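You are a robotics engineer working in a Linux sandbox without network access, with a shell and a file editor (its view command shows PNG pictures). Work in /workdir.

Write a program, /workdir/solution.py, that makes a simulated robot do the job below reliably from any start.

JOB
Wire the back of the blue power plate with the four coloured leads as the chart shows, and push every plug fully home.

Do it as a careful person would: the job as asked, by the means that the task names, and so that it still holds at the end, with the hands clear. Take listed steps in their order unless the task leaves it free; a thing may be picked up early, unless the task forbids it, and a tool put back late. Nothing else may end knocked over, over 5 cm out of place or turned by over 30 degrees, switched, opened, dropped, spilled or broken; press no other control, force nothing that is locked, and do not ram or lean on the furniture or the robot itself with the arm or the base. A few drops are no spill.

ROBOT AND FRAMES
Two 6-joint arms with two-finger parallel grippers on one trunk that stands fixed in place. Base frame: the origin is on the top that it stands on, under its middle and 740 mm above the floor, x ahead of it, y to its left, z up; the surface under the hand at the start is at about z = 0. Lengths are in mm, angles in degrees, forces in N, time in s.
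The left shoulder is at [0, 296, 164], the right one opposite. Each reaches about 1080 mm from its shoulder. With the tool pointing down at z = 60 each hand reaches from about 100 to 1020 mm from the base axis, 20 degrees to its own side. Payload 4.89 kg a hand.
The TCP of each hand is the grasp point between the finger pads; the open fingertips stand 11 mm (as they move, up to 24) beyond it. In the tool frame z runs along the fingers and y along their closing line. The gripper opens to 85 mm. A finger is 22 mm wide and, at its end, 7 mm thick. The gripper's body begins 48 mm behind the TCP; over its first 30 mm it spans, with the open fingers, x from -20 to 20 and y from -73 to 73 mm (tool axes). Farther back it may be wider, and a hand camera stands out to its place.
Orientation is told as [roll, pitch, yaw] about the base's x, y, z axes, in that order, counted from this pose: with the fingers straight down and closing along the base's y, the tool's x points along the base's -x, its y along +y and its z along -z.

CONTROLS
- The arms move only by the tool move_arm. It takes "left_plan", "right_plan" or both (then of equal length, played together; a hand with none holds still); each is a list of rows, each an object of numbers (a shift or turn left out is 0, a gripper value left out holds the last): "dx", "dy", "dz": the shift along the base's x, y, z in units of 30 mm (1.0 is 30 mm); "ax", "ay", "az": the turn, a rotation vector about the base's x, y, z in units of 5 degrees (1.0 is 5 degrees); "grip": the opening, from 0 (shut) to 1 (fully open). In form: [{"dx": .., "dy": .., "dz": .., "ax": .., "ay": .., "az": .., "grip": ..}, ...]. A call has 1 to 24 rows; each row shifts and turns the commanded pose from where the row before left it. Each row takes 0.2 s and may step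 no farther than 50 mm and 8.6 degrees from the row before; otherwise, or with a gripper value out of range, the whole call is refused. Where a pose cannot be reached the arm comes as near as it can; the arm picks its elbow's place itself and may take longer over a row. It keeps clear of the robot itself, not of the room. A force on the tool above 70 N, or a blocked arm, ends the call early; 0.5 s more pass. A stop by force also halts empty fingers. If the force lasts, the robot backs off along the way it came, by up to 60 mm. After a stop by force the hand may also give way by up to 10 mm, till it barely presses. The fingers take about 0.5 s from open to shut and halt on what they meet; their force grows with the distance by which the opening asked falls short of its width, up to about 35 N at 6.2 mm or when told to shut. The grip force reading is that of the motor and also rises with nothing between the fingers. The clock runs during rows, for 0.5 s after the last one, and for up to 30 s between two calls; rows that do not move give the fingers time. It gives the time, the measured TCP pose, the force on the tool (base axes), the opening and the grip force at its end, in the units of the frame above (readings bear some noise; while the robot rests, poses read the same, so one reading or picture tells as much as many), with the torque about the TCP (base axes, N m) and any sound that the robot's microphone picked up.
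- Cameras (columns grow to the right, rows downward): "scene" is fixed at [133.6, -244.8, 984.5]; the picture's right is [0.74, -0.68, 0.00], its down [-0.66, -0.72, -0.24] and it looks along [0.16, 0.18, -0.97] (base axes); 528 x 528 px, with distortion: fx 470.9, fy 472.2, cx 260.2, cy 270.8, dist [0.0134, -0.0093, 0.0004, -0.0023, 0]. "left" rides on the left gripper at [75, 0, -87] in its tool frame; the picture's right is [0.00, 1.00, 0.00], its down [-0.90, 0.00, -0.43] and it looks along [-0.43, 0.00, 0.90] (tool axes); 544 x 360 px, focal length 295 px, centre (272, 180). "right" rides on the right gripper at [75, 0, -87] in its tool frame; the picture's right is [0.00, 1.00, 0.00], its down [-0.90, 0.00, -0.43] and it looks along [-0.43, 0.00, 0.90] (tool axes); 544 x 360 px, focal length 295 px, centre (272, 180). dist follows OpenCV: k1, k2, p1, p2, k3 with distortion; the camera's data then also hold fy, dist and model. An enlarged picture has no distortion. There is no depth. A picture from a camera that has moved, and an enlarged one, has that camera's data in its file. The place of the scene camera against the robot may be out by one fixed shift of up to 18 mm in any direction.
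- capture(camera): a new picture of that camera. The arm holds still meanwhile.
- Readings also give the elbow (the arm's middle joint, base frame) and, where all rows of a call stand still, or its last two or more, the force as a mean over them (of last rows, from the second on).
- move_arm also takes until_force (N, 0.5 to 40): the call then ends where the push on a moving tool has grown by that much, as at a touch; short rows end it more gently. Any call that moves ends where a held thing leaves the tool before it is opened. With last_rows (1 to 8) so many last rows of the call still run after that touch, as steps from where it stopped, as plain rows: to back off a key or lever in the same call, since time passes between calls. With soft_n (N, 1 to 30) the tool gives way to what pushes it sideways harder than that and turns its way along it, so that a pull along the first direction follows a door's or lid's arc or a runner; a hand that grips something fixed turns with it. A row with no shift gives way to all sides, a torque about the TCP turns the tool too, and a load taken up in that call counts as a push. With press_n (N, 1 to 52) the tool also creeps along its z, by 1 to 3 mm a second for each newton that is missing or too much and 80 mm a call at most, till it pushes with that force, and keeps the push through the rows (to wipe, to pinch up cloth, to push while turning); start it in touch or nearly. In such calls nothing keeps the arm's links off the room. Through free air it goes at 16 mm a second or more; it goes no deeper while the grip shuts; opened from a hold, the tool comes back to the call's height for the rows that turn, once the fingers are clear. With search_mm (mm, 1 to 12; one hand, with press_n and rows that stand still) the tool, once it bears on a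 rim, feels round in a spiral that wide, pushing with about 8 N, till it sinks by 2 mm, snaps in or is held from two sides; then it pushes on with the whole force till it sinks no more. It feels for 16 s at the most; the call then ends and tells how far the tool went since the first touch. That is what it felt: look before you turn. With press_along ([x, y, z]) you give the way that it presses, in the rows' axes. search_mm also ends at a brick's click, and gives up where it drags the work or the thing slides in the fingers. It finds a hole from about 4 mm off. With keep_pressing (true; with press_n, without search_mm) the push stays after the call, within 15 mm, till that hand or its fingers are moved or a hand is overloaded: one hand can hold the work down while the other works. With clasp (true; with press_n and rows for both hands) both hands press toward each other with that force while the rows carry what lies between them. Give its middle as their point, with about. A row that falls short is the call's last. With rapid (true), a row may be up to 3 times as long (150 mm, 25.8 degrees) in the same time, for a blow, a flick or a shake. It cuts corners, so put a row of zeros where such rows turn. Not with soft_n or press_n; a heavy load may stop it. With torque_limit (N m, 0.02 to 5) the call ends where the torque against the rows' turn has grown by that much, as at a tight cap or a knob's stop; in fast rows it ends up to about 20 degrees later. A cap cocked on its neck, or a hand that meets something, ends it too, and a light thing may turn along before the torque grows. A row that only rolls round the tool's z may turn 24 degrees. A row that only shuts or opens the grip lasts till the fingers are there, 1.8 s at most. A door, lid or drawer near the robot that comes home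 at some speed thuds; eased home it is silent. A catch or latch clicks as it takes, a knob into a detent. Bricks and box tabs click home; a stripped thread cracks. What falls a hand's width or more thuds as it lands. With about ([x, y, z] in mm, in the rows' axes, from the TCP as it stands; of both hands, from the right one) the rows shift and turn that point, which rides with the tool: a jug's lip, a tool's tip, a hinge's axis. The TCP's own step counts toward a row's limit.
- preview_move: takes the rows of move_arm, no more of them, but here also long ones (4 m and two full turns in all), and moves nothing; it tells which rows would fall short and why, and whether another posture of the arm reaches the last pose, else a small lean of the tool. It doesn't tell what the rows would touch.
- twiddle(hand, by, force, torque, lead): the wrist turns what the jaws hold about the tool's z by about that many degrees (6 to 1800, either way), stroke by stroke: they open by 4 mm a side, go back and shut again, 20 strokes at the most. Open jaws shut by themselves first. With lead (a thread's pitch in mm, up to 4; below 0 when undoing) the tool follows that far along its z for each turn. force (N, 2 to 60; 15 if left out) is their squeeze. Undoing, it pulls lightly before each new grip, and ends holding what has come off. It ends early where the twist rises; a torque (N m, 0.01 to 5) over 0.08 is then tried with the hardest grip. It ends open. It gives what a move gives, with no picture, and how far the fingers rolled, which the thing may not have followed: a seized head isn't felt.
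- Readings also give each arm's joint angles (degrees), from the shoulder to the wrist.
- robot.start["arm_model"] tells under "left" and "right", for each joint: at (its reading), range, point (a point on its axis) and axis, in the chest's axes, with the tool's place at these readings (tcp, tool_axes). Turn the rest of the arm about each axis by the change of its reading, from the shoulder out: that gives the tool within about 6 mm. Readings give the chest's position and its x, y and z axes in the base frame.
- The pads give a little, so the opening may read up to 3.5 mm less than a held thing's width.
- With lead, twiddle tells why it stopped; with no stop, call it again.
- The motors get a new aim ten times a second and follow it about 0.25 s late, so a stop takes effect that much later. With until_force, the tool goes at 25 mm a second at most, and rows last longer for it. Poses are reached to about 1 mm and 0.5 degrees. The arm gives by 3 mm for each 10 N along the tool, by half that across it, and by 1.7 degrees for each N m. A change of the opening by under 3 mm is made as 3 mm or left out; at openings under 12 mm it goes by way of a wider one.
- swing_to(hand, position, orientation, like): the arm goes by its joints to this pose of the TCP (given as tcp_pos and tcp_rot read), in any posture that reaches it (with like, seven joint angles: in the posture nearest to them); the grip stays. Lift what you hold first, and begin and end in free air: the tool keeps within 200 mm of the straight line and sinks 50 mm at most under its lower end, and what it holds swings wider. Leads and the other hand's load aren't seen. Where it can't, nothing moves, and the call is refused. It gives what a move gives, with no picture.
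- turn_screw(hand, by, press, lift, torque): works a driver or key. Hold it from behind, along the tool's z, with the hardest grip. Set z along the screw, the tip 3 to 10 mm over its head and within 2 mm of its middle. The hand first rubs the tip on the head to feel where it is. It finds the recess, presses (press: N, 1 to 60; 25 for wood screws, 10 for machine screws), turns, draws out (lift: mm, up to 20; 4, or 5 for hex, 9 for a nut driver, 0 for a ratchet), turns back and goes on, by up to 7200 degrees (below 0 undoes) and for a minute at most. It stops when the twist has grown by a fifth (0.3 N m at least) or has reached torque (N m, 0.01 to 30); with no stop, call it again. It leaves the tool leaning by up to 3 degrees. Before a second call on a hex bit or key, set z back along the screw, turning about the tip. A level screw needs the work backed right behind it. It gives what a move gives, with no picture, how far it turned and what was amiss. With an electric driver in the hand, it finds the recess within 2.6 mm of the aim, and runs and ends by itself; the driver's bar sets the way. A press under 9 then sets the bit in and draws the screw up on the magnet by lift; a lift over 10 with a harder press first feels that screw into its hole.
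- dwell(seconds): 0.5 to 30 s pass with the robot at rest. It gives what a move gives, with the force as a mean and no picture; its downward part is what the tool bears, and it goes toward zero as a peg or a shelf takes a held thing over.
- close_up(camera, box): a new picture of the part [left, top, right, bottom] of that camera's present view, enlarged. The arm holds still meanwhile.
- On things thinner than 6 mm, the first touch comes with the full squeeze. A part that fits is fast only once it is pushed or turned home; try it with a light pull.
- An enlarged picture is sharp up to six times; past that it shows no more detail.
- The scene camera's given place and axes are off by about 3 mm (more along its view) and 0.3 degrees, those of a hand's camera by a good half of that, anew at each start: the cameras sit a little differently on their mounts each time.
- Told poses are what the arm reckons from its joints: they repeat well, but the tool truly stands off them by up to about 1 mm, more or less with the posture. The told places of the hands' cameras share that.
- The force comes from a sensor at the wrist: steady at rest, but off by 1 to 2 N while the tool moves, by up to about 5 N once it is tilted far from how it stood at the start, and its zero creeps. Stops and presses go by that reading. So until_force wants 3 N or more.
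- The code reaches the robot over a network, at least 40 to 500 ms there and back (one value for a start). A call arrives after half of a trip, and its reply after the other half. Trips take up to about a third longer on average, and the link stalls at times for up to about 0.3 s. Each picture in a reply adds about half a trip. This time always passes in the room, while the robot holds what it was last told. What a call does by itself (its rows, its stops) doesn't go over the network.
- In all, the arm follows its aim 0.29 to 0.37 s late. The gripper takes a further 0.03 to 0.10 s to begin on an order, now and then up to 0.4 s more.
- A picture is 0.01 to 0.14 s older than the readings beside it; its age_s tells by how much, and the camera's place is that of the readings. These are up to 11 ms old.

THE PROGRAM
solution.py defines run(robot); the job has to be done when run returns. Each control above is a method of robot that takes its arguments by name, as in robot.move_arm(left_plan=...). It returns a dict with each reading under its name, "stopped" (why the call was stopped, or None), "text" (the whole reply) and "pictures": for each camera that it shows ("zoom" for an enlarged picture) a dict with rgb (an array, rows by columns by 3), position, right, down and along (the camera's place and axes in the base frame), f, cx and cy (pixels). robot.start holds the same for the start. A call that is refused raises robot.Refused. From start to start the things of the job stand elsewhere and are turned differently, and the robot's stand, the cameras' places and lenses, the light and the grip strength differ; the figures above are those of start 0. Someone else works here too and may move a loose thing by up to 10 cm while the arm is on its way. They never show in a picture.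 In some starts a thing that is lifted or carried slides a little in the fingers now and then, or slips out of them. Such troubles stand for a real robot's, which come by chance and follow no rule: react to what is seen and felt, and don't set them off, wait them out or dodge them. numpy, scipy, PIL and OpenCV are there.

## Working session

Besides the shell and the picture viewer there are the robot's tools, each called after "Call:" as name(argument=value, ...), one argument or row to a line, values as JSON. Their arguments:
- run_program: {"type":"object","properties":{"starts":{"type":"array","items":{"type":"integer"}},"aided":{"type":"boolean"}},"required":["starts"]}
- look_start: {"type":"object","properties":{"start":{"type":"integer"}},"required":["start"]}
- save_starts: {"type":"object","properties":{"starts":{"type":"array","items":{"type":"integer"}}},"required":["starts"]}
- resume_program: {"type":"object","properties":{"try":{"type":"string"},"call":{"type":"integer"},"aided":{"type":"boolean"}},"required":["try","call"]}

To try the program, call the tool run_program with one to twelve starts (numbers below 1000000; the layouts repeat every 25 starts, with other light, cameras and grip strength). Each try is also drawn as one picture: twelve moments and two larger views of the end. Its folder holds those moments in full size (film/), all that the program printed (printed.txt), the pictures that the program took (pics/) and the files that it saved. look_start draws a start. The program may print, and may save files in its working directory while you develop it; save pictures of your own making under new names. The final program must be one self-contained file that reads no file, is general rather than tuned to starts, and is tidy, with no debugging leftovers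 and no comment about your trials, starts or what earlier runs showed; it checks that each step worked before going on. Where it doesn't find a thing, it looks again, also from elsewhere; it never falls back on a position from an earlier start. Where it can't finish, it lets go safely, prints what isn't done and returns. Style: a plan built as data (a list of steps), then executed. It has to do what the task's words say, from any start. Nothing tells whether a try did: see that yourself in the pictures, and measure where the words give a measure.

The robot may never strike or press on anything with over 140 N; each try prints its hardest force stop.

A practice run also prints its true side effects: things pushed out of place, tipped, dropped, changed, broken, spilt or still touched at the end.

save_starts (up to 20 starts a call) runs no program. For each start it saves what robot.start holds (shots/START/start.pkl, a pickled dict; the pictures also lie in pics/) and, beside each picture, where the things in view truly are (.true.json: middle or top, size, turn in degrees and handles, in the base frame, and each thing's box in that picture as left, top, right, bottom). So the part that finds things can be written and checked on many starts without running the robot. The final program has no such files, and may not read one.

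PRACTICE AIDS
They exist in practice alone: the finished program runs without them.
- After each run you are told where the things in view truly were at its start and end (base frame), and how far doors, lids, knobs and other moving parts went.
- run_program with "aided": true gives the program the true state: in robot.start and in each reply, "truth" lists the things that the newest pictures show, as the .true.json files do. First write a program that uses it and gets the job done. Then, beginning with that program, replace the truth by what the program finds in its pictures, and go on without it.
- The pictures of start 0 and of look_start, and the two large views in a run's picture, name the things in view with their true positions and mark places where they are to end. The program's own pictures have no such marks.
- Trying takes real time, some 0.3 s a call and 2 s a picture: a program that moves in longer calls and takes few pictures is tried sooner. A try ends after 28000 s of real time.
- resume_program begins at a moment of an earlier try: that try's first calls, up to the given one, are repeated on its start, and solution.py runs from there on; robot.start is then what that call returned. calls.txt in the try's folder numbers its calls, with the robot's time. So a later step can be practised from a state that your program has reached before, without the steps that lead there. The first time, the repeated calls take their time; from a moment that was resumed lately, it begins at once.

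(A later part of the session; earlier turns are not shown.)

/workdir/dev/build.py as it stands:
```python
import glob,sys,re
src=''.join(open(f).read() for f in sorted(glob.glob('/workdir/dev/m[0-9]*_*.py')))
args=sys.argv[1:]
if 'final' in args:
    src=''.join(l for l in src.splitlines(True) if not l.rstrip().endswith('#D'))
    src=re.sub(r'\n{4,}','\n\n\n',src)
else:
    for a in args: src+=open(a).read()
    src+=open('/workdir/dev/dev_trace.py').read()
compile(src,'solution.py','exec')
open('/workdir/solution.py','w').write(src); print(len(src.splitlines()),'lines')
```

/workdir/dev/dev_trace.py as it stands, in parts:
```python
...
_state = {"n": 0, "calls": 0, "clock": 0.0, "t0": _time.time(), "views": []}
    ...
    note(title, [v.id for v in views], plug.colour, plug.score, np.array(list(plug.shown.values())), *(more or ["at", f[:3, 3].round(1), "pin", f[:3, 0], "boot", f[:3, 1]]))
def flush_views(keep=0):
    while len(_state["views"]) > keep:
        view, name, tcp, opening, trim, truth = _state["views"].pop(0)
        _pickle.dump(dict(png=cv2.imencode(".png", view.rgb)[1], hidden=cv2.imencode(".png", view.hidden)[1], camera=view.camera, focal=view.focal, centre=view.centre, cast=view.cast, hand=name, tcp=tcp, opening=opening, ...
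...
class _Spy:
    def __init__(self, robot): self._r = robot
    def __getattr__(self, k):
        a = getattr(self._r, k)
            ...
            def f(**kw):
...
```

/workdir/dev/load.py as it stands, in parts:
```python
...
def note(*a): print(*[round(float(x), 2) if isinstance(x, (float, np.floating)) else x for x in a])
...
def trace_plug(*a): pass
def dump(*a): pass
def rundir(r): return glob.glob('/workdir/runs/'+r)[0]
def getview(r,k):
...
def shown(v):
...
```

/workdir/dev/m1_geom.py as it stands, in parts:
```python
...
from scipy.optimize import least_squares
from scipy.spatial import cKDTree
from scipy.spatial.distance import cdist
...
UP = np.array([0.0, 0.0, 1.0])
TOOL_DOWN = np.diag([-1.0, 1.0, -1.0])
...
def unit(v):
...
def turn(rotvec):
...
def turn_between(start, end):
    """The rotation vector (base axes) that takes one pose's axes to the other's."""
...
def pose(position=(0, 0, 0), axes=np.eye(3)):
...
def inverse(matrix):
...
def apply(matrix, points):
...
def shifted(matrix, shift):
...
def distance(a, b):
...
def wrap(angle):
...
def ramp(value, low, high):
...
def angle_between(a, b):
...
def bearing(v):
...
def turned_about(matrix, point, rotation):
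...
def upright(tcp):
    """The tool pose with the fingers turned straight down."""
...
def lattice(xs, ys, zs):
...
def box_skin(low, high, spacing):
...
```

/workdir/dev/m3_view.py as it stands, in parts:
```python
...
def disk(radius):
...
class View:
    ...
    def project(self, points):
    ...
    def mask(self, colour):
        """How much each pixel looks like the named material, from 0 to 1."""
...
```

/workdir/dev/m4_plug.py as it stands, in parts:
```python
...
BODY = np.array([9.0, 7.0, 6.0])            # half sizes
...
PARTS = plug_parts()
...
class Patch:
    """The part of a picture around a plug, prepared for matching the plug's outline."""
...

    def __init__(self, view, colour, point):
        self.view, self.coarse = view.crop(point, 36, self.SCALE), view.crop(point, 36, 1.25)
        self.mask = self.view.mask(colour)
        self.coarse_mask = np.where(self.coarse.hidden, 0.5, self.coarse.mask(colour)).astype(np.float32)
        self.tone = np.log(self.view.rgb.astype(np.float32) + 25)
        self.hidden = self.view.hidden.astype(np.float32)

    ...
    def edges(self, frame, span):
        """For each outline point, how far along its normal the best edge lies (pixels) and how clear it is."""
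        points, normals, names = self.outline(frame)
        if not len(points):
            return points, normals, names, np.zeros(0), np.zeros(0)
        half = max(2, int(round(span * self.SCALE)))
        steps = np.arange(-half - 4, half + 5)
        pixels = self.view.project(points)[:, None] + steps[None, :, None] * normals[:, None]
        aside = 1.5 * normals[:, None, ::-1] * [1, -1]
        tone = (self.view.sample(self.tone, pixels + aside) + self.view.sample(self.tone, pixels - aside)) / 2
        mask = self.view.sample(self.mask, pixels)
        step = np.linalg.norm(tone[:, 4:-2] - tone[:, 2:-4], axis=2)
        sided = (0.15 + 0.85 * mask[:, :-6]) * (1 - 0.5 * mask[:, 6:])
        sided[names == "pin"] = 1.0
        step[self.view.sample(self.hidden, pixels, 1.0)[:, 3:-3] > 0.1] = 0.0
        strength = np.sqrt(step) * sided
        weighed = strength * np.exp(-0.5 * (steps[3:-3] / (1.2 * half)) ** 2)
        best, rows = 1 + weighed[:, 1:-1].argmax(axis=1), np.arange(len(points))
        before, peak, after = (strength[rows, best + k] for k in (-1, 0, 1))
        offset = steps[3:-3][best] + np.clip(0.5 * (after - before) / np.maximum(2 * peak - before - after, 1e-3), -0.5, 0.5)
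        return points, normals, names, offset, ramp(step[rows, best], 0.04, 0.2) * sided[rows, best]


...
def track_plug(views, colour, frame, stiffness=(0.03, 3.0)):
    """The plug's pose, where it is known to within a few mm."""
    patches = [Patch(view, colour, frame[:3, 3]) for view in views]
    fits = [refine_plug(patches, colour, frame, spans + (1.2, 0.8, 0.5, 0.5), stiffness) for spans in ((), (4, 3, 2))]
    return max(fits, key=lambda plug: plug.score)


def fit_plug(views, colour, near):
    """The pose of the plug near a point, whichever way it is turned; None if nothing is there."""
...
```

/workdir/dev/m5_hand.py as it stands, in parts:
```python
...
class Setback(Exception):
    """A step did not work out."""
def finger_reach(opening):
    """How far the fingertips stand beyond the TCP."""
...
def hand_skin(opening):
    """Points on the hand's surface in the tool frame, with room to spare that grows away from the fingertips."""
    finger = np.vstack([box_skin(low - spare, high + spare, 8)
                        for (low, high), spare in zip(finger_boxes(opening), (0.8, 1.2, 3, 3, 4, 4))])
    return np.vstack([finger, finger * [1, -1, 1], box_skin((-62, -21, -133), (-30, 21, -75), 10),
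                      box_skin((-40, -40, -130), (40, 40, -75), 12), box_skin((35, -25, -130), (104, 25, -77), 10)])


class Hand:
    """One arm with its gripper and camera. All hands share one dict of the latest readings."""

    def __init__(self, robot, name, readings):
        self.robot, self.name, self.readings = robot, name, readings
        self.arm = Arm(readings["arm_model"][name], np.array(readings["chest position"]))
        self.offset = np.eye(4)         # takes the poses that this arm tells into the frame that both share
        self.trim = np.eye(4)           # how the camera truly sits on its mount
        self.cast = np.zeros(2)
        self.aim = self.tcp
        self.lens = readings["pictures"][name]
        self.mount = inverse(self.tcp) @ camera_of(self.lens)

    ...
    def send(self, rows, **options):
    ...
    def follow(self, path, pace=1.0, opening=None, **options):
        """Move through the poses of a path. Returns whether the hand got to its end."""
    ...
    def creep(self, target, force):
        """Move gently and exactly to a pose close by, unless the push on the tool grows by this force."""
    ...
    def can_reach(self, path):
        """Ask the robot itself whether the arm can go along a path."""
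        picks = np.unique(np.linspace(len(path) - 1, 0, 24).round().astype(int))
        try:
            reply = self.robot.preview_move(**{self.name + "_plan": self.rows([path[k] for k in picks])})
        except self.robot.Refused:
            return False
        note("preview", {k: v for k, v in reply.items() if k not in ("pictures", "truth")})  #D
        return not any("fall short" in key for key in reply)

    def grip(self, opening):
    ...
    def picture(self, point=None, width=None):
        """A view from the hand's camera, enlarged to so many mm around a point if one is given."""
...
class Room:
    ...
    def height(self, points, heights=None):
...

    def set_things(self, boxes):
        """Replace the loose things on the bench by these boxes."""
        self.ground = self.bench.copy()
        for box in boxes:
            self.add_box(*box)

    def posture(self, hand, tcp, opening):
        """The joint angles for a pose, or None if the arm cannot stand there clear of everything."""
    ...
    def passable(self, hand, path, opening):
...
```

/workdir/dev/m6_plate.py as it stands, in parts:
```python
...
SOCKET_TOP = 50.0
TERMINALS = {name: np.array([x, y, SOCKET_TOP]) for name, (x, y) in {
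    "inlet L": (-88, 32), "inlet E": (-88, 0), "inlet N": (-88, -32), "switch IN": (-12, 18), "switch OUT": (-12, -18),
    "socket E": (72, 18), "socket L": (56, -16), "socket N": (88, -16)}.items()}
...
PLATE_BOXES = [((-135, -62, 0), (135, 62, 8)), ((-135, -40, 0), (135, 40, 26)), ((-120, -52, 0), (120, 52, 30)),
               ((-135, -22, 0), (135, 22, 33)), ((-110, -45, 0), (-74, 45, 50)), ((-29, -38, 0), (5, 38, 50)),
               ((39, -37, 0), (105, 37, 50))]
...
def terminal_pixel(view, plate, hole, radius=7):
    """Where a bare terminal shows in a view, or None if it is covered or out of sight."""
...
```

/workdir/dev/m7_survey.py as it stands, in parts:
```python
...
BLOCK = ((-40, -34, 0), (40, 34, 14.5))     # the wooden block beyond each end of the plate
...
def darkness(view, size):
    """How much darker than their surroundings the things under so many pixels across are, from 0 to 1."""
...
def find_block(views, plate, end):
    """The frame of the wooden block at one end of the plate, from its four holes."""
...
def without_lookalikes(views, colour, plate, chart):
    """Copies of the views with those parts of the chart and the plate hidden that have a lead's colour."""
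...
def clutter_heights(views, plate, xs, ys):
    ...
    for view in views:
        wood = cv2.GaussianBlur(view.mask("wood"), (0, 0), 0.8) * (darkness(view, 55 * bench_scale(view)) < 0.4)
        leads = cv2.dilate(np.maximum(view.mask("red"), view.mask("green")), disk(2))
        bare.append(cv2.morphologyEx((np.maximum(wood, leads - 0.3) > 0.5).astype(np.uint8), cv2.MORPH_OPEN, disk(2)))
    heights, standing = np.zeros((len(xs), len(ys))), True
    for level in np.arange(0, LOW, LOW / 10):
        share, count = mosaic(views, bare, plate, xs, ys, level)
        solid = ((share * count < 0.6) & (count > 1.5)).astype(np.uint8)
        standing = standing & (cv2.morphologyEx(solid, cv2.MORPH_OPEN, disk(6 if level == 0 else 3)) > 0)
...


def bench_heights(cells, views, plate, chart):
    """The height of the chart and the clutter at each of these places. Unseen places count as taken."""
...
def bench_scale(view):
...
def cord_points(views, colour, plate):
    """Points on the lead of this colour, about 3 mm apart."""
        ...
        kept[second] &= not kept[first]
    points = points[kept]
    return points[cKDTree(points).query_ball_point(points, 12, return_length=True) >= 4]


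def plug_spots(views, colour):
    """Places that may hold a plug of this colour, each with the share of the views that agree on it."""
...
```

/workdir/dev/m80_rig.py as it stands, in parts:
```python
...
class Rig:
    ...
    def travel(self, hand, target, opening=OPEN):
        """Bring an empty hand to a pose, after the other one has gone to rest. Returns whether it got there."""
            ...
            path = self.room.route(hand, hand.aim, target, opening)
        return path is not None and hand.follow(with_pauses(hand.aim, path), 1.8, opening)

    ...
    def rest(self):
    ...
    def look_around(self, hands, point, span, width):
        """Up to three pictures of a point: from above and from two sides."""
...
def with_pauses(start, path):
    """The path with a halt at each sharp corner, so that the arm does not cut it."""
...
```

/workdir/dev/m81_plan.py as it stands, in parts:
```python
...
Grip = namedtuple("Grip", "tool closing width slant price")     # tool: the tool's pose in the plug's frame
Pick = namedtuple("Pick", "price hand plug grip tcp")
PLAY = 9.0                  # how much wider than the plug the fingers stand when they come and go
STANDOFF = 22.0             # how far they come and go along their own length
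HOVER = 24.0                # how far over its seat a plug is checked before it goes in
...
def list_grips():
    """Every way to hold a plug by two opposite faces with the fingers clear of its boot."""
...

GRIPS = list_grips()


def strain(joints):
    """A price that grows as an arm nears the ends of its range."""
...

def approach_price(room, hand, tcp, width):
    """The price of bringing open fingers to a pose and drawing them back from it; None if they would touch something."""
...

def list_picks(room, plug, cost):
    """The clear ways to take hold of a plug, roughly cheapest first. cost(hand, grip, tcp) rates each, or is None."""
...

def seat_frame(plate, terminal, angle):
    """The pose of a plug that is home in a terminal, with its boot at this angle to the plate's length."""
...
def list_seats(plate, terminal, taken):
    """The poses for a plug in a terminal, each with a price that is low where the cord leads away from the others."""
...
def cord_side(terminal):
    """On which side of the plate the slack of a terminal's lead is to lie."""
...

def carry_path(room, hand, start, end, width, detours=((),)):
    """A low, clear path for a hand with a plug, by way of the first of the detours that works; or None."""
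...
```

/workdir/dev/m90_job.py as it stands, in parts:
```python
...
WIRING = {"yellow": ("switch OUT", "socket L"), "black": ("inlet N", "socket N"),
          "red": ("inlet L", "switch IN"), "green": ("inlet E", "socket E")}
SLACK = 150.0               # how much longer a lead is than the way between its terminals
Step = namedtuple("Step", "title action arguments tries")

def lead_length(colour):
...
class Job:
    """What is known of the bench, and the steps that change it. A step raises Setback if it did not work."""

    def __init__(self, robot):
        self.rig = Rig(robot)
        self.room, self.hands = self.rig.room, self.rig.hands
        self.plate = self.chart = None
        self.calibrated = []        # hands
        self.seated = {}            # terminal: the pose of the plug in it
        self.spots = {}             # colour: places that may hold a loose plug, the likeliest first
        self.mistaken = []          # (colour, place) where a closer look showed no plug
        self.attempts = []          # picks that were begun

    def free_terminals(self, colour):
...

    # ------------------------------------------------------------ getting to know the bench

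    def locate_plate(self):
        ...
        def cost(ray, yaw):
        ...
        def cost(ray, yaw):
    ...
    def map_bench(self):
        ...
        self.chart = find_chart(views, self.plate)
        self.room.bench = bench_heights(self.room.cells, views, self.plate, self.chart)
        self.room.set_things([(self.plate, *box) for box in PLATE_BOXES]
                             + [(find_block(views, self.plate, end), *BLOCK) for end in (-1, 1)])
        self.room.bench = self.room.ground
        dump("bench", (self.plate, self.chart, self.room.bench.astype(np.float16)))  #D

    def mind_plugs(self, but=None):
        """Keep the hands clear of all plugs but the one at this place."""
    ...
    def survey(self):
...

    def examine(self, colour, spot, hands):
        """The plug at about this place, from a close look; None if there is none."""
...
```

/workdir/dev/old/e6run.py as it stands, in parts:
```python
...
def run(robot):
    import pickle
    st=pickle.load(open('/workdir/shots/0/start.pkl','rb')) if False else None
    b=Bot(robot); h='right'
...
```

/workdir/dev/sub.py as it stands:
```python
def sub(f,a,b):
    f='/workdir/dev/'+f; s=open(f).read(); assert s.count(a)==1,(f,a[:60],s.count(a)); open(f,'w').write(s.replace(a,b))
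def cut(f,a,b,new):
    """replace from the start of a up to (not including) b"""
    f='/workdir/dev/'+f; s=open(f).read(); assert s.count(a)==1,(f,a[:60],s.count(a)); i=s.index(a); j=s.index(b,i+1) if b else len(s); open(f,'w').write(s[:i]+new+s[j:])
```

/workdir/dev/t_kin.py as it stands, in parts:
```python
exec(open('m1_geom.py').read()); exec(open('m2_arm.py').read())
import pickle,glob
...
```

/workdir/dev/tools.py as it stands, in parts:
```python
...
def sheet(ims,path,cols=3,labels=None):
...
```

View /workdir/v/a.png

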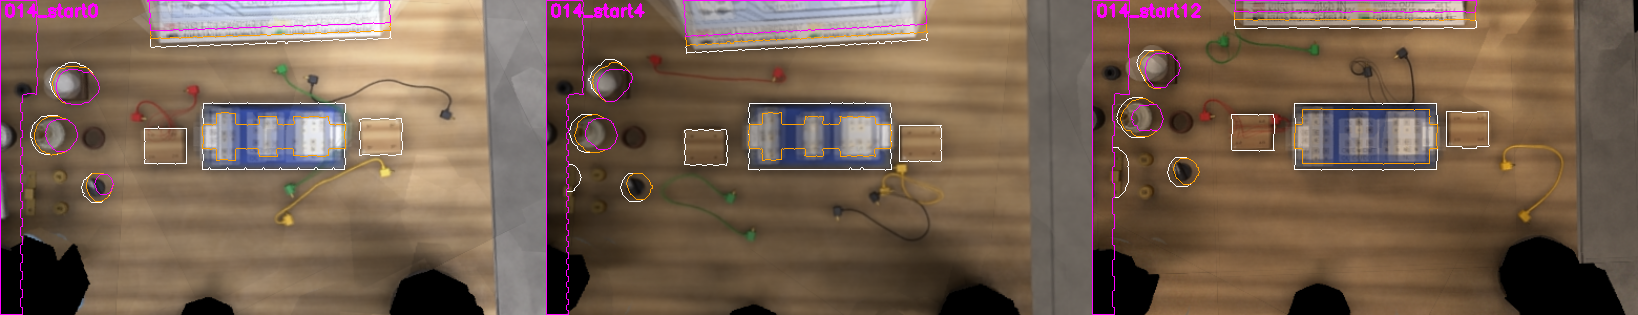

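```bash
cd /workdir/dev && python3 - <<'E'
from sub import *
cut('m7_survey.py','''        wood = cv2.GaussianBlur(view.mask("wood")''','''    heights, standing =''','''        lit = darkness(view, 55 * bench_scale(view)) < 0.4
        leads = cv2.dilate(np.maximum(view.mask("red") * lit, view.mask("green")), disk(2)) > 0.8
        wood = (cv2.GaussianBlur(view.mask("wood"), (0, 0), 0.8) > 0.5) & lit
        bare.append(cv2.morphologyEx((wood | leads).astype(np.uint8), cv2.MORPH_OPEN, disk(2)))
''')
sub('m7_survey.py','''    points = points[kept]
    return points[cKDTree(points).query_ball_point(points, 12, return_length=True) >= 4]
''','''    points = points[kept]
    gaps = cdist(points, points)
    pieces = connected_components(gaps < 9)[1]
    return points[np.isin(pieces, pieces[np.any((pieces[:, None] == pieces) & (gaps > 22), axis=1)])]
''')
sub('m1_geom.py','from scipy.spatial import cKDTree','from scipy.sparse.csgraph import connected_components\nfrom scipy.spatial import cKDTree')
sub('m4_plug.py','''    def __init__(self, view, colour, point):
''','''    def __init__(self, view, colour, point, strictness=0.85):
        self.strictness = strictness        # how much an edge must have the plug's colour on its inner side alone
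''')
sub('m4_plug.py','sided = (0.15 + 0.85 * mask[:, :-6]) * (1 - 0.5 * mask[:, 6:])','sided = (1 - self.strictness * (1 - mask[:, :-6])) * (1 - 0.6 * self.strictness * mask[:, 6:])')
sub('m4_plug.py','patches = [Patch(view, colour, frame[:3, 3]) for view in views]','patches = [Patch(view, colour, frame[:3, 3], 0.3) for view in views]')
sub('m4_plug.py','''    return max(fits, key=lambda plug: plug.score)
''','''    return fits[1] if fits[1].score > fits[0].score + 0.05 else fits[0]
''')
cut('m5_hand.py','''    return np.vstack([finger, finger * [1, -1, 1]''','class Hand:','''    camera = apply(pose((75, 0, -87), turn([0, -25.5, 0])), box_skin((-30, -29, -34), (30, 29, 7), 10))
    return np.vstack([finger, finger * [1, -1, 1], camera, box_skin((-64, -23, -135), (-30, 23, -73), 10),
                      box_skin((-40, -40, -130), (40, 40, -75), 12), box_skin((35, -25, -132), (95, 25, -100), 12)])


def cord_price(tcp, opening, cords):
    """A price for the cord points that lie against or between the fingers at this pose."""
    x, y, z = apply(inverse(tcp), cords).T
    back = finger_reach(opening) - z
    depth = np.min([back, np.interp(back, (37, 47, 95, 100), (11, 19, 20, 42)) - np.abs(x),
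                    opening / 2 + np.interp(back, (0, 6, 36, 38, 75), (7, 13, 14, 27, 63)) - np.abs(y)], axis=0)
    return float(ramp(depth, -2.5, 3) @ np.interp(back, (10, 35), (0.4, 0.7)))


''')
sub('m5_hand.py','''        note("preview", {k: v for k, v in reply.items() if k not in ("pictures", "truth")})  #D
        return not any("fall short" in key for key in reply)
''','''        if "every row is in reach" not in reply["text"]: note("PREVIEW", reply["text"])  #D
        return "every row is in reach" in reply["text"]
''')
sub('m80_rig.py','with_pauses(hand.aim, path), 1.8, opening','with_pauses(hand.aim, path), 2.0, opening')
sub('m81_plan.py','''def carry_path(''','''def lying_tool(grip, spot, angle):
    """The tool pose that holds a plug just over the bench at a spot, flat if it can be, with its boot at this bearing."""
    flat = min((pose(axes=turn([flip, 0, 0])) @ grip.tool for flip in (0, 180)), key=lambda tcp: tcp[2, 2])
    tcp = flat if flat[2, 2] < -0.55 else upright(flat)
    frame = tcp @ inverse(grip.tool)
    tcp = pose(spot * [1, 1, 0], turn((angle - bearing(frame[:, 1])) * UP)) @ shifted(tcp, -frame[:3, 3])
    plug = apply(tcp @ inverse(grip.tool), np.vstack(list(PARTS.values())))
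    return shifted(tcp, (2.0 - min(plug[:, 2].min(), apply(tcp, hand_skin(round(grip.width)))[:, 2].min())) * UP)


def carry_path(''')
sub('m81_plan.py','''GRIPS = list_grips()
''','''GRIPS = list_grips()
SEATING_GRIPS = [grip for grip in GRIPS if grip.slant < 70]
EASY_GRIPS = [grip for grip in SEATING_GRIPS if grip.closing == 1 and 35 < grip.slant < 65 and grip.price < 0.7]
''')
cut('m81_plan.py','def list_picks(','def seat_frame(','''def list_picks(room, hands, frame, grips, cost):
    """The clear ways to take hold of a plug at a pose, roughly cheapest first. cost(hand, grip, tcp) rates each."""
    options = []
    for closing in (1, 2):
        axis = frame[:3, closing]
        lean = angle_between(axis, axis * [1, 1, 0])
        for levelled in {0} | {min(lean, most) for most in (12, 25) if 3 < lean < 70}:
            aimed = turned_about(frame, frame[:3, 3], turn(levelled * unit(np.cross(axis, axis * [1, 1, 0]))))
            for grip in grips:
                tcp = aimed @ grip.tool
                if grip.closing == closing and tcp[2, 2] < -0.3:
                    options += [Pick(cost(hand, grip, tcp) + grip.price + (levelled / 14) ** 2, hand, grip, tcp) for hand in hands]
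    for pick in sorted(options, key=lambda pick: pick.price):
        extra = approach_price(room, pick.hand, pick.tcp, pick.grip.width)
        if extra is not None:
            yield pick._replace(price=pick.price + extra)


''')
sub('m81_plan.py','"price hand plug grip tcp")','"price hand grip tcp")')

cut('m90_job.py','    def examine(',None,'''    def note_cords(self, views, point, radius):
        """Bring the known cord points up to date around a point."""
        for colour, known in self.cords.items():
            seen = cord_points(without_lookalikes(views, colour, self.plate, self.chart), colour, self.plate)
            stale = (np.linalg.norm((known - point)[:, :2], axis=1) < radius) | (cdist(known, seen).min(axis=1, initial=99) < 4)
            self.cords[colour] = np.vstack([known[~stale], seen])

    def cords_of(self, colours, clear_of=()):
        """The known points on these leads, but for those on the plugs with these poses."""
        points = np.vstack([self.cords[colour] for colour in colours])
        for frame in clear_of:
            points = points[np.any(np.abs(apply(inverse(frame), points) - (0, 2.5, 0)) > BODY + (2, 4.5, 1), axis=1)]
        return points

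    def examine(self, colour, spot):
        """The plug at about this place, from a close look; None if there is none."""
        views = self.rig.look_around(self.calibrated, spot, 240, 160)
        if len(views) < 2:
            return None
        plug = fit_plug(views, colour, spot)
        trace_plug("examine", plug, views, self.plate)  #D
        self.note_cords(views, spot, 80)
        if plug and plug.score > 0.55 and all(distance(plug.position, frame[:3, 3]) > 8 for frame in self.seated.values()):
            return plug
        return None

    def loose_plugs(self, colour):
        """The loose plugs of a lead, wherever they lie."""
        self.survey()
        self.mind_plugs()
        plugs, count = [], len(self.free_terminals(colour))
        for spot in self.spots[colour][:count + 2]:
            if len(plugs) < count and all(distance(spot, plug.position) > 14 for plug in plugs):
                plug = self.examine(colour, spot)
                if plug is None:
                    self.mistaken.append((colour, spot))
                elif all(distance(plug.position, other.position) > 8 for other in plugs):
                    plugs.append(plug)
        if not plugs:
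            raise Setback(f"no loose {colour} plug is in sight")
        self.spots[colour] = [plug.position for plug in plugs]
        return plugs

    def inspect_plate(self):
        """See where the cords run over the plate, and forget those plugs that have left their terminals."""
        middle = apply(self.plate, SOCKET_TOP * UP)
        views = self.rig.look_around(self.calibrated, middle, 320, 250)
        if len(views) < 2:
            raise Setback("the plate cannot be viewed")
        self.note_cords(views, middle, 135)
        for name in list(self.seated):
            if any(terminal_pixel(view, self.plate, TERMINALS[name], 2) is not None for view in views):
                note("LOST", name)  #D
                del self.seated[name]

    # ------------------------------------------------------------ choosing

    def pick_price(self, cords, hand, grip, tcp):
        """A price for the cords in the way of a pick, for a change of hands, and for repeating an earlier pick."""
        repeats = sum(pick.hand is hand and distance(pick.tcp[:3, 3], tcp[:3, 3]) < 20
                      and np.trace(pick.tcp[:3, :3].T @ tcp[:3, :3]) > 2.9 for pick in self.attempts)
        return cord_price(tcp, grip.width + PLAY, cords) + 0.5 * (hand is not self.rig.hand) + 2 * repeats

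    def best_seat(self, hand, grip, colour, terminal, boot):
        """The cheapest clear seat in a terminal for a plug held like this, as (price, pose); or None."""
        cords = self.cords_of([other for other in WIRING if other != colour], self.seated.values())
        seats = [(price + abs(wrap(bearing(seat[:, 1]) - bearing(boot))) / 120
                  + 0.7 * cord_price(seat @ grip.tool, grip.width + PLAY, cords), seat)
                 for price, seat in list_seats(self.plate, terminal, self.seated)]
        best = None
        for price, seat in sorted(seats, key=lambda option: option[0]):
            if best is None or price < best[0]:
                extra = approach_price(self.room, hand, seat @ grip.tool, grip.width)
                if extra is not None and (best is None or price + extra < best[0]):
                    best = price + extra, seat
        return best

    def detours(self, colour, terminal):
        """Ways to bring a plug to its terminal from the side where the slack is to lie, the widest first."""
        anchor = self.anchor(colour)
        points = [apply(self.plate, (TERMINALS[terminal][0], cord_side(terminal) * v, 110)) for v in (150, 115, 80)]
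        return [[point] for point in points if anchor is not None and distance(point, anchor) < lead_length(colour) - 45] + [[]]

    def seating_move(self, plugs):
        """The best move of one of these plugs straight to a terminal; None if there is none."""
        colour, moves = plugs[0].colour, []
        for plug in plugs:
            self.mind_plugs(but=plug.position)
            cords, kept = self.cords_of(WIRING, [plug.frame]), []
            picks = list_picks(self.room, self.calibrated, plug.frame, SEATING_GRIPS,
                               lambda hand, grip, tcp: self.pick_price(cords, hand, grip, tcp) + slant_price(grip))
            for pick in itertools.islice(picks, 80):
                if any(other.hand is pick.hand and np.allclose(other.tcp[:3, :3], pick.tcp[:3, :3], atol=0.08) for other in kept):
                    continue
                for terminal in self.free_terminals(colour):
                    price, seat = self.best_seat(pick.hand, pick.grip, colour, terminal, plug.frame[:3, 1]) or (None, None)
                    if seat is not None:
                        price += sum(4 * ramp(distance(other.position, seat[:3, 3]) - lead_length(colour), -70, 130)
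                                     for other in plugs if other is not plug)
                        moves.append(Move(price + pick.price + 4 * ramp(plug.score, 0.75, 0.5), plug, pick, None, terminal, seat))
                        kept.append(pick)
        for move in sorted(moves, key=lambda move: move.price)[:12]:
            hand, grip, tcp = move.pick[1:]
            self.mind_plugs(but=move.plug.position)
            path = carry_path(self.room, hand, tcp, shifted(move.goal @ grip.tool, HOVER * UP), grip.width,
                              self.detours(colour, move.terminal))
            if path is not None:
                return move._replace(path=path)
        return None

    def handy_places(self, colour, origin, support):
        """Where a plug could be laid to be taken well, with its cord running to a support: (price, spot), the best first."""
        spots = apply(self.plate, lattice(range(-280, 341, 20), range(-230, 181, 15), [6]).reshape(-1, 3))
        room_around = self.room.height(spots, ndimage.distance_transform_edt(self.room.ground < 3) * self.room.CELL)
        stretch = np.linalg.norm(spots - support, axis=1) - lead_length(colour)
        others = self.cords_of([other for other in WIRING if other != colour])
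        prices = (3 * ramp(room_around, 75, 25) + 1.5 * ramp(stretch, -110, -190) + np.maximum(0, stretch + 30) / 45
                  + np.linalg.norm(spots - origin, axis=1) / 250 + 3 * ramp(cdist(spots, others).min(axis=1, initial=99), 50, 10))
        for place in self.laid:
            prices += ramp(np.linalg.norm(spots - place, axis=1), 70, 20)
        allowed = (room_around > 24) & ((stretch < -50) | (self.anchor(colour) is None))
        cords, places = np.vstack([others, support]), []
        for price, spot in sorted(zip(prices[allowed], spots[allowed]), key=lambda option: option[0]):
            if len(places) < 24 and all(distance(spot, other) > 28 for _, other in places):
                places.append((price, spot))
        return places, cords

    def laying_way(self, hand, grip, start, colour, support):
        """The best way to lay a held plug down so that it can be taken well: (price, path, pose); or None."""
        places, cords = self.handy_places(colour, start[:3, 3], support)
        options = []
        for price, spot in places:
            natural = bearing(support - spot)
            flip = 0 if (lying_tool(grip, spot, natural) @ inverse(grip.tool))[2, 2] > 0 else 180
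            ease = []
            for swing in range(-60, 61, 30):
                frame = pose(spot, turn((natural + swing) * UP) @ turn([flip, 0, 0]))
                pick = next(list_picks(self.room, self.calibrated, frame, EASY_GRIPS,
                                       lambda _, easy, tcp: slant_price(easy) + cord_price(tcp, easy.width + PLAY, cords)), None)
                ease.append(7 if pick is None else min(7, pick.price))
            for swing in range(-120, 121, 30):
                chances = np.exp(-0.5 * ((np.arange(-60, 61, 30) - swing / 2) / 30) ** 2)
                options.append((price + np.average(ease, weights=chances) + (swing / 70) ** 2, spot, natural + swing))
        for price, spot, angle in sorted(options, key=lambda option: option[0]):
            tcp = lying_tool(grip, spot, angle)
            if approach_price(self.room, hand, tcp, grip.width) is not None:
                path = carry_path(self.room, hand, start, tcp, grip.width)
                if path is not None:
                    return price, path, tcp @ inverse(grip.tool)
        return None

    def support(self, colour, position):
        """Where the cord of the loose plug at this position runs to."""
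        ends = [self.anchor(colour)] + [spot for spot in self.spots[colour] if distance(spot, position) > 8] + [self.plate[:3, 3]]
        return next(end for end in ends if end is not None)

    def staging_move(self, plugs):
        """The best move of one of these plugs to a handier place; None if there is none."""
        moves = []
        for plug in plugs:
            self.mind_plugs(but=plug.position)
            cords, tried = self.cords_of(WIRING, [plug.frame]), []
            picks = list_picks(self.room, self.calibrated, plug.frame, GRIPS,
                               lambda hand, grip, tcp: self.pick_price(cords, hand, grip, tcp) + 3 * (1 + tcp[2, 2]))
            for pick in sorted(itertools.islice(picks, 30), key=lambda pick: pick.price):
                if len(tried) < 3 and all(other.hand is not pick.hand or other.tcp[:3, 0] @ pick.tcp[:3, 0] < 0 for other in tried):
                    tried.append(pick)
                    way = self.laying_way(*pick[1:], plug.colour, self.support(plug.colour, plug.position))
                    if way is not None:
                        moves.append(Move(pick.price + way[0] + 4 * ramp(plug.score, 0.75, 0.5), plug, pick, way[1], None, way[2]))
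                        break
        return min(moves, key=lambda move: move.price, default=None)

    def choose_move(self, plugs):
        move = self.seating_move(plugs)
        trace_choice(move, self.plate)  #D
        patience = 4 + 2 * len(self.laid)
        if move is None or move.price > patience + 1:
            staging = self.staging_move(plugs)
            trace_choice(staging, self.plate)  #D
            if move is None or (staging is not None and 0.6 * staging.price + patience < move.price):
                move = staging
        if move is None:
            raise Setback("the fingers cannot get at the plug")
        self.mind_plugs(but=move.plug.position)
        return move

    # ------------------------------------------------------------ handling a plug

    def take(self, move):
        """Close the fingers on a plug, after a last look at it from close by."""
        plug, (_, hand, grip, tcp) = move.plug, move.pick
        self.attempts.append(move.pick)
        near, far = (tcp @ pose(-back * UP) for back in (STANDOFF, 70))
        way = [far, near] if self.room.passable(hand, [near, far], grip.width + PLAY) else [near]
        if not (self.rig.travel(hand, way[0], grip.width + PLAY) and hand.can_reach([near, tcp] + move.path) and hand.follow([near], 0.6)):
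            raise Setback("the hand cannot get to the plug")
        view = hand.picture(plug.position, 75)
        seen = track_plug([view], plug.colour, plug.frame, (0.5, 150.0))
        shift, ray = seen.position - plug.position, unit(plug.position - view.camera[:3, 3])
        trace_plug("before grip", seen, [view], self.plate, plug.frame)  #D
        if seen.score < 0.45 or np.linalg.norm(shift) > 2.2 or np.linalg.norm(turn_between(plug.frame, seen.frame)) > 12:
            raise Setback("the plug is not where it was")
        hand.creep(shifted(tcp, shift - ray * (shift @ ray)), 7)
        if abs(hand.grip(0) - grip.width) > 1.5:
            self.let_go(hand, grip)
            raise Setback("the fingers did not close squarely on the plug")

    def carry(self, hand, grip, colour, path):
        """Move a held plug along a path. Returns whether it got to the end without a pull on the lead."""
        arrived = hand.follow(path, 0.6, **({} if self.anchor(colour) is None else {"until_force": 10}))
        self.cords[colour] = np.zeros((0, 3))
        self.check_held(hand, grip)
        return arrived

    def check_held(self, hand, grip):
        if hand.opening < grip.width - 4:
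            self.let_go(hand, grip)
            raise Setback("the plug slipped out of the fingers")

    def let_go(self, hand, grip):
        hand.grip(grip.width + PLAY)
        ways = [hand.aim @ pose(-back * UP) for back in (55, STANDOFF)]
        hand.follow([ways[0] if self.room.passable(hand, ways[::-1], grip.width + PLAY) else ways[1]], 0.3)

    def true_grip(self, hand, grip, colour):
        """The grip as a picture of the held plug shows it. A turn counts only where the pin bears it out."""
        expected = hand.tcp @ inverse(grip.tool)
        view = hand.picture(expected[:3, 3], 60)
        plug = track_plug([view], colour, expected, (0.5, 5000.0))
        if plug.shown["pin"] < 0.7:
            pivot, axis = apply(hand.tcp, (finger_reach(grip.width) - 2) * UP), hand.tcp[:3, 1]
            for angle in (-15, 15, -30, 30, -50, 50):
                turned = track_plug([view], colour, turned_about(expected, pivot, turn(angle * axis)), (0.5, 60.0))
                if turned.shown["pin"] > 0.7 and turned.score > plug.score + 0.12:
                    plug = turned
        trace_plug("in hand", plug, [view], self.plate, expected, hand.tcp)  #D
        return grip._replace(tool=inverse(plug.frame) @ hand.tcp) if plug.score > 0.5 else grip

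    def insert(self, hand, grip, colour, seat):
        """Feel a held plug into a terminal. Returns whether its pin went in."""
        for reach in (5, 9):
            tcp = seat @ self.true_grip(hand, grip, colour).tool
            if self.room.posture(hand, shifted(tcp, 4 * UP), grip.width) is None:
                tcp = seat @ grip.tool
            hand.follow([shifted(tcp, HOVER * UP)], 0.4)
            hand.creep(shifted(tcp, 11.5 * UP), 6)
            reply = hand.send([{"dz": 0}] * 3, press_n=20, search_mm=reach, press_along=[0, 0, -1])
            hand.aim = hand.tcp
            miss = (hand.tcp @ inverse(tcp) @ seat)[:3, 3] - seat[:3, 3]
            note("inserted", miss, "snap" in reply["text"], reply["stopped"] and reply["stopped"][28:60])  #D
            if "snap" in reply["text"] or (reply["stopped"] and -7 < miss[2] < 5.5):
                return True
            hand.follow([shifted(hand.aim, (HOVER - miss[2]) * UP)], 0.3)
            hand.aim = hand.tcp
            self.check_held(hand, grip)
        return False

    def press_home(self, terminal):
        """Push on the back of a plug with shut fingers, and feel by its height whether it is home."""
        seat = self.seated.pop(terminal)
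        self.mind_plugs()
        top, cords = seat[:3, 3] + (BODY[0] + finger_reach(0)) * UP, self.cords_of(WIRING, [seat, *self.seated.values()])
        options = []
        for hand, yaw in itertools.product(self.calibrated, range(0, 360, 15)):
            tcp = pose(top, turn(yaw * UP) @ TOOL_DOWN)
            joints = self.room.posture(hand, shifted(tcp, -2 * UP), 0)
            if joints is not None:
                options.append((strain(joints) + cord_price(tcp, 0, cords) + 3 * (hand is not self.rig.hand)
                                + abs(joints[5] - hand.joints[5]) / 100, hand, tcp))
        self.seated[terminal] = seat
        self.mind_plugs()
        for _, hand, tcp in sorted(options, key=lambda option: option[0])[:8]:
            if self.rig.travel(hand, shifted(tcp, 30 * UP), 0):
                proud = -np.inf
                if not hand.creep(shifted(tcp, -4 * UP), 5):
                    hand.send([{"dz": 0}] * 6, press_n=50)
                    proud = hand.tcp[2, 3] - tcp[2, 3]
                hand.send([{"dz": 1}] * 2 + [{"dz": 0}])
                hand.aim = hand.tcp
                note("pressed", terminal, proud)  #D
                if proud < -3:
                    del self.seated[terminal]
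                    raise Setback("the plug is not in its terminal")
                if proud > 1.5:
                    raise Setback("the plug stands proud of its terminal")
                return
        raise Setback("no hand can get to the terminal")

    def carry_out(self, move):
        """Make a move. Returns where the plug was laid down, or None if it went into its terminal."""
        hand, grip, colour, goal = move.pick.hand, move.pick.grip, move.plug.colour, move.goal
        self.take(move)
        arrived = self.carry(hand, grip, colour, move.path)
        if arrived and move.terminal and self.insert(hand, grip, colour, goal):
            self.seated[move.terminal] = goal
            self.let_go(hand, grip)
            return None
        if move.terminal or not arrived:
            way = self.laying_way(hand, grip, hand.aim, colour, self.support(colour, move.plug.position))
            if way is not None:
                self.carry(hand, grip, colour, way[1])
                goal = way[2]
        self.let_go(hand, grip)
        self.laid.append(goal[:3, 3])
        return goal[:3, 3]

    def connect(self, colour, count):
        """See to it that this many plugs of a lead are home in their terminals."""
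        plugs = []
        for _ in range(5):
            if 2 - len(self.free_terminals(colour)) >= count:
                self.laid.clear()
                return
            self.inspect_plate()
            move = self.choose_move(plugs or self.loose_plugs(colour))
            place = self.carry_out(move)
            self.spots[colour] = [spot for spot in self.spots[colour] if distance(spot, move.plug.position) > 8]
            if place is None:
                self.press_home(move.terminal)
            plugs = [] if place is None else list(filter(None, [self.examine(colour, place)]))
            self.spots[colour] += [plug.position for plug in plugs]
        raise Setback("the plug does not go in")

    def finish(self):
        self.mind_plugs()
        self.inspect_plate()  #D
        if not self.rig.rest():
            raise Setback("a hand is not clear")

    def plan(self):
        return ([Step("raise the arms", self.rig.clear_start, (), 1), Step("find the plate", self.locate_plate, (), 2)]
                + [Step(f"calibrate the {hand.name} hand", self.calibrate_hand, (hand,), 2) for hand in self.hands]
                + [Step("map the bench", self.map_bench, (), 2)]
                + [Step(f"connect {colour} plug {count}", self.connect, (colour, count), 2) for colour in WIRING for count in (1, 2)]
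                + [Step("draw the hands clear", self.finish, (), 2)])


def run(robot):
    job = Job(robot)
    for step in job.plan():
        if skip_step(job, step): continue  #D
        for _ in range(step.tries):
            trace_step(job, step)  #D
            try:
                step.action(*step.arguments)
                break
            except Setback as setback:
                reason = setback
                note("SETBACK", setback)  #D
        else:
            print(f"Not done: {step.title} ({reason}).")
''')
sub('m90_job.py','''        self.attempts = []          # picks that were begun
''','''        self.cords = {colour: np.zeros((0, 3)) for colour in WIRING}
        self.attempts = []          # picks that were begun
        self.laid = []              # where the plug in work has been laid down so far
''')
sub('m90_job.py','''    # ------------------------------------------------------------ getting to know the bench
''','''    def anchor(self, colour):
        """The place of a lead's plug that is in a terminal, or None."""
        return next((self.seated[name][:3, 3] for name in WIRING[colour] if name in self.seated), None)

    # ------------------------------------------------------------ getting to know the bench
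''')
sub('m90_job.py','''Step = namedtuple''','''Move = namedtuple("Move", "price plug pick path terminal goal")     # with no terminal, the plug is laid down
Step = namedtuple''')
sub('m81_plan.py','''def strain(''','''def slant_price(grip):
    """A price for how low over the plate a grip brings the hand."""
    return ramp(grip.slant, 35, 0) * 0.3 + (max(0, grip.slant - 35) / 20) ** 2


def strain(''')
sub('dev_trace.py','def flush_views(','''def trace_choice(m, plate):
    if m is None: return note("choice None")
    g = inverse(plate) @ m.goal; k = m.pick
    note("choice", m.price, k.hand.name, "YZ"[k.grip.closing - 1], k.grip.slant, "camA" if k.grip.tool[0, 0] > 0 else "camB", "pick", k.price, apply(inverse(plate), m.plug.position).round(), "->", m.terminal or g[:3, 3].round(), "az", round(bearing(g[:, 1])))
def _snapshot(job):
    d = {k: v for k, v in job.__dict__.items() if k not in ("rig", "room", "hands", "attempts", "calibrated")}
    return dict(job=d, hands=[(h.offset, h.trim, h.cast, h.aim, h.mount, {k: v for k, v in h.lens.items()} if _state.get("full") else None) for h in job.hands], active=job.rig.hand and job.rig.hand.name,
                bench=cv2.imencode(".png", (job.room.bench * 10).astype(np.uint16))[1], model=job.hands[0].readings["arm_model"], readings={k: v for k, v in job.hands[0].readings.items() if k.startswith(("left_", "right_", "chest"))})
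def trace_step(job, step):
    note("STEP", step.title); d = _snapshot(job); d["title"] = step.title; dump("state%d" % _state["calls"], d)
def restore(job, d):
    job.__dict__.update(d["job"]); job.calibrated = list(job.hands); job.room.bench = job.room.ground = cv2.imdecode(d["bench"], -1) / 10.0
    for h, v in zip(job.hands, d["hands"]):
        h.offset, h.trim, h.cast, h.aim, h.mount = v[:5]
        if h.name == d["active"]: job.rig.hand = h
def skip_step(job, step):
    d = _state.get("resume")
    if d is None: return False
    if d["title"] != step.title: return True
    restore(job, _state.pop("resume")); return False
def flush_views(''')
sub('dev_trace.py','''    def __init__(self, robot): self._r = robot
''','''    def __init__(self, robot):
        self._r = robot; self.start = dict(robot.start)
        if "resume" in _state:
            lens = dict(rgb=np.zeros((360, 544, 3), np.uint8), f=295, cx=272, cy=180, position=[0, 0, 0], right=[1, 0, 0], down=[0, 1, 0], along=[0, 0, 1])
            self.start = {**_state["resume"]["readings"], **robot.start, "arm_model": _state["resume"]["model"], "pictures": {"left": lens, "right": lens}}
''')
sub('build.py','''    for a in args: src+=open(a).read()
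    src+=open('/workdir/dev/dev_trace.py').read()
''','''    for a in args:
        if a.endswith('.py'): src+=open(a).read()
    src+=open('/workdir/dev/dev_trace.py').read()
    for a in args:
        if ':' in a:
            import base64; r,c=a.split(':')
            src+='import base64 as _b\\n_state["resume"]=_pickle.loads(_b.b64decode(%r)); _state["calls"]=%s\\n'%(base64.b64encode(open('/workdir/runs/%s/state%s.pkl'%(r,c),'rb').read()),c)
''')
E
cat >> load.py <<'E'
_t=open('/workdir/dev/dev_trace.py').read()
for _n,_e in (('def trace_choice','def _snapshot'),('def restore','def skip_step')): exec(_t[_t.index(_n):_t.index(_e)])
def getjob(r,c):
    d=pickle.load(open(rundir(r)+'/state%s.pkl'%c,'rb'))
    class R: start={**pickle.load(open('/workdir/shots/0/start.pkl','rb')),**d['readings'],'arm_model':d['model']}
    J=Job(R); restore(J,d); return J
E
cat > t5.py <<'E'
from load import *
import re
for r,sets in (('014_start0',[(91,94),(153,)]),('014_start4',[(21,24),(94,97)]),('014_start12',[(66,69),(106,109)])):
    class R: start=pickle.load(open('../shots/%s/start.pkl'%r.split('start')[1],'rb'))
    J=Job(R); J.calibrated=J.hands; J.plate=pickle.load(open(rundir(r)+'/bench.pkl','rb'))[0]
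    views=[getview(r,k) for k in range(9,15)]; J.overview=lambda:views; J.map_bench(); J.survey()
    for ks in sets:
        plugs=[]
        for k in ks:
            _,ids,colour,frame,_=[p for p in pickle.load(open(rundir(r)+'/plugs.pkl','rb')) if p[1][0]==k][0]
            J.rig.look_around=lambda *a:[getview(r,j) for j in ids]
            plugs+=filter(None,[J.examine(colour,frame[:3,3])])
        print(r,[(p.colour,round(p.score,2)) for p in plugs]); t=time.time(); m=J.choose_move(plugs); print('  t',round(time.time()-t,1))
E
python3 build.py && python3 t5.py | grep -v spots; python3 t7.py 014_start0 014_start4 014_start12
```

```text
1790 lines
014_start0 [('red', np.float64(0.83)), ('red', np.float64(0.94))]
choice None
choice 2.68 left Y 90.0 camB pick 0.66 [-153.   89.    6.] -> [-180. -140.    9.] az 144
  t 4.1
014_start0 [('green', np.float64(0.84))]
choice None
choice 2.2 right Y 105.0 camB pick 0.38 [ 13. 132.   5.] -> [240. 115.   8.] az -134
  t 1.7
014_start4 [('yellow', np.float64(0.83)), ('yellow', np.float64(0.8))]
choice None
choice 6.79 left Y 82.5 camB pick 5.03 [ 124. -106.    6.] -> [240. 100.   9.] az -117
  t 1.8
014_start4 [('red', np.float64(0.88)), ('red', np.float64(0.75))]
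choice None
choice 2.06 right Y 105.0 camB pick 0.4 [-80. 119.   5.] -> [-200.   85.    9.] az 152
  t 3.4
014_start12 [('black', np.float64(0.82)), ('black', np.float64(0.85))]
choice 8.86 right Y 67.5 camB pick 8.17 [ 15. 120.   5.] -> inlet N az -105
choice 1.51 right Y 105.0 camB pick 0.43 [ 70. 158.   5.] -> [280. 175.   8.] az -169
  t 3.5
014_start12 [('red', np.float64(0.84)), ('red', np.float64(0.79))]
choice None
choice 2.86 left Y 105.0 camB pick 0.4 [-305.   38.    5.] -> [-220.  115.    8.] az -59
  t 2.6
```

View /workdir/v/a.png

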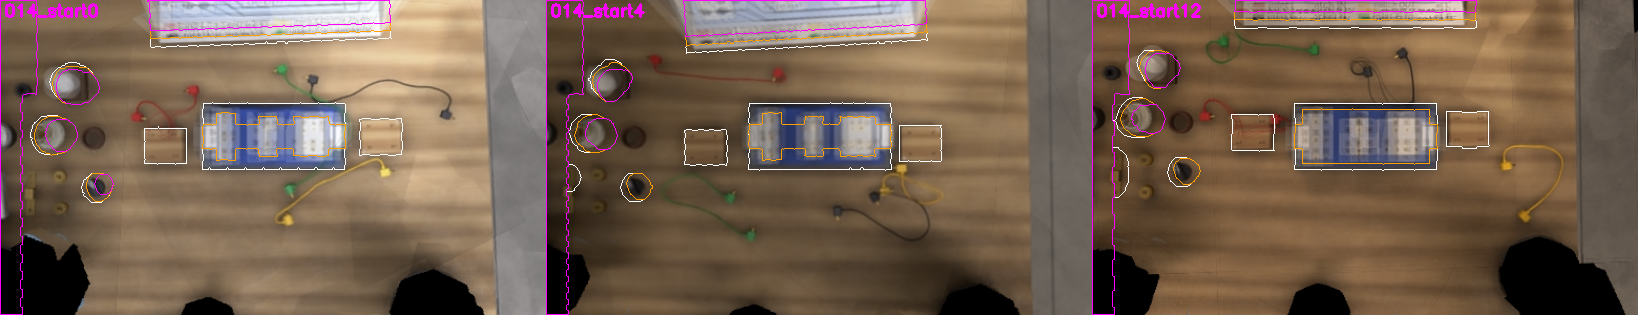

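```bash
cd /workdir/dev && python3 - <<'E'
from sub import *
sub('m7_survey.py','solid = ((share * count < 0.6) & (count > 1.5))','solid = ((share < 0.5 if level < 15 else share * count < 0.6) & (count > 1.5))')
E
python3 build.py; python3 t7.py 014_start0 014_start4 014_start12
```

```text
1790 lines
```

View /workdir/v/a.png

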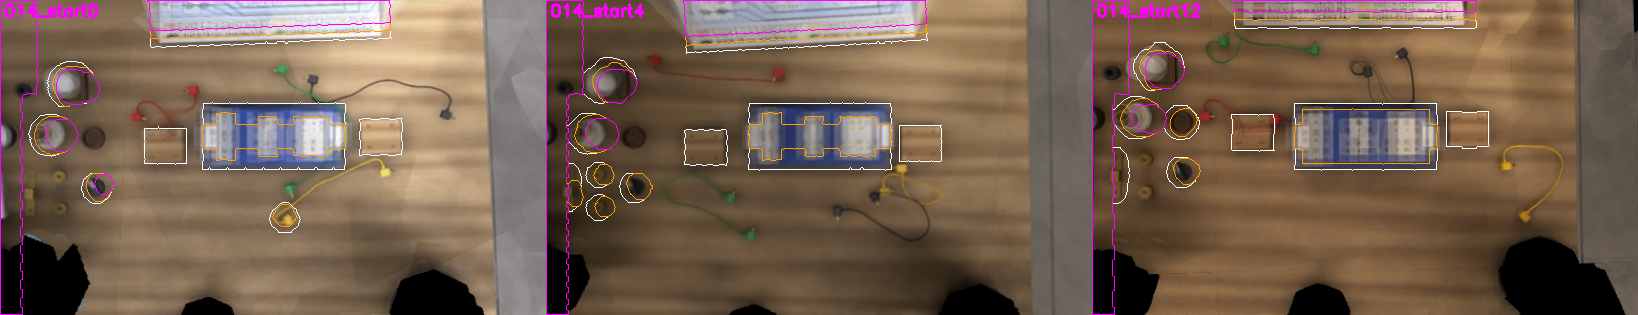

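```bash
cd /workdir/dev && cat > q.py <<'E'
from load import *
ims=[]
for r in ('014_start0','014_start4'):
    plate=pickle.load(open(rundir(r)+'/bench.pkl','rb'))[0]; p=apply(plate,(-345,0,5))
    for k in range(11,15):
        v=getview(r,k); c=np.round(v.project(p)).astype(int); f=lambda im:cv2.resize(cv2.getRectSubPix(np.uint8(im),(70,70),tuple(map(float,c))),(175,175),interpolation=0)
        ims+=[f(v.rgb),f(np.dstack([v.mask('red'),v.mask('wood'),darkness(v,55*bench_scale(v))>0.4])*255)]
sheet(ims,'../v/a.png',8)
E
python3 q.py
```

```text
(no output)
```

View /workdir/v/a.png

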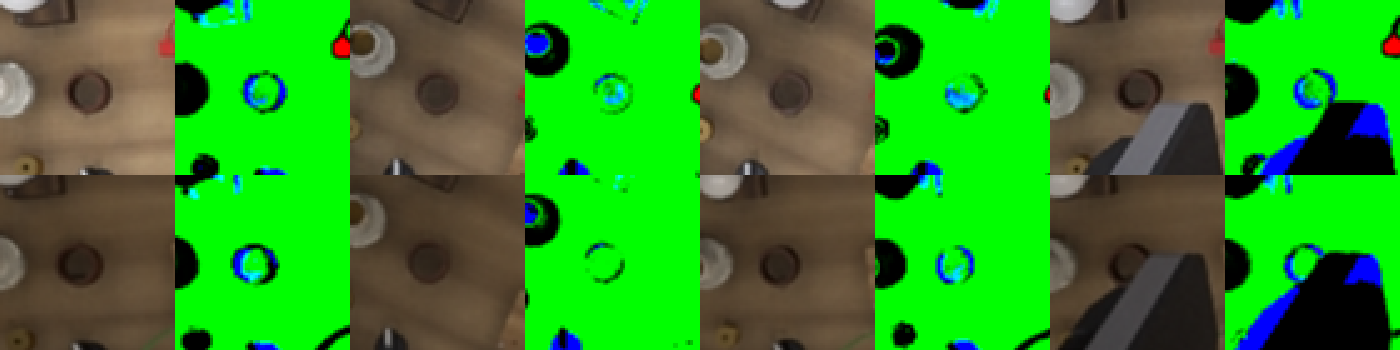

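```bash
cd /workdir/dev && python3 - <<'E'
from sub import *
sub('m7_survey.py','solid = ((share < 0.5 if level < 15 else share * count < 0.6) & (count > 1.5))','solid = ((share * count < 0.6) & (count > 1.5))')
sub('m7_survey.py','55 * bench_scale(view)) < 0.4','55 * bench_scale(view)) < 0.22')
sub('m90_job.py','''        self.room.bench = bench_heights(self.room.cells, views, self.plate, self.chart)
        self.room.set_things([(self.plate, *box) for box in PLATE_BOXES]
                             + [(find_block(views, self.plate, end), *BLOCK) for end in (-1, 1)])
        self.room.bench = self.room.ground
''','''        self.fixtures = [(self.plate, *box) for box in PLATE_BOXES] + [(find_block(views, self.plate, end), *BLOCK) for end in (-1, 1)]
        self.room.set_bench(bench_heights(self.room.cells, views, self.plate, self.chart), self.fixtures)
''')
sub('m90_job.py','''        self.calibrated = []        # hands
''','''        self.fixtures = []          # boxes around the plate and the wooden blocks
        self.calibrated = []        # hands
''')
sub('m5_hand.py','''    def set_things(''','''    def set_bench(self, heights, boxes):
        """Set what stays where it is: a map of heights, and boxes on top of it."""
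        self.bench = heights
        self.set_things(boxes)
        self.bench = self.ground

    def without_patch(self, point):
        """The map of what stays, less the small patch of it, if any, that covers this point."""
        patches = cv2.connectedComponents((self.bench > 0).astype(np.uint8))[1]
        patch = patches == self.height(point, patches)
        return np.where(patch, 0, self.bench) if patch.sum() * self.CELL ** 2 < 7000 else self.bench

    def set_things(''')
sub('m90_job.py','''self.seated.values()):
            return plug
''','''self.seated.values()):
            if plug.score > 0.7:
                self.room.set_bench(self.room.without_patch(plug.position), self.fixtures)
                self.mind_plugs()
            return plug
''')
E
python3 build.py; python3 t7.py 014_start0 014_start4 014_start12; python3 t5.py | tail -3
```

```text
1804 lines
choice None
choice 3.42 left Y 120.0 camB pick 0.9 [-305.   38.    5.] -> [-220.  115.    8.] az -59
  t 2.6
```

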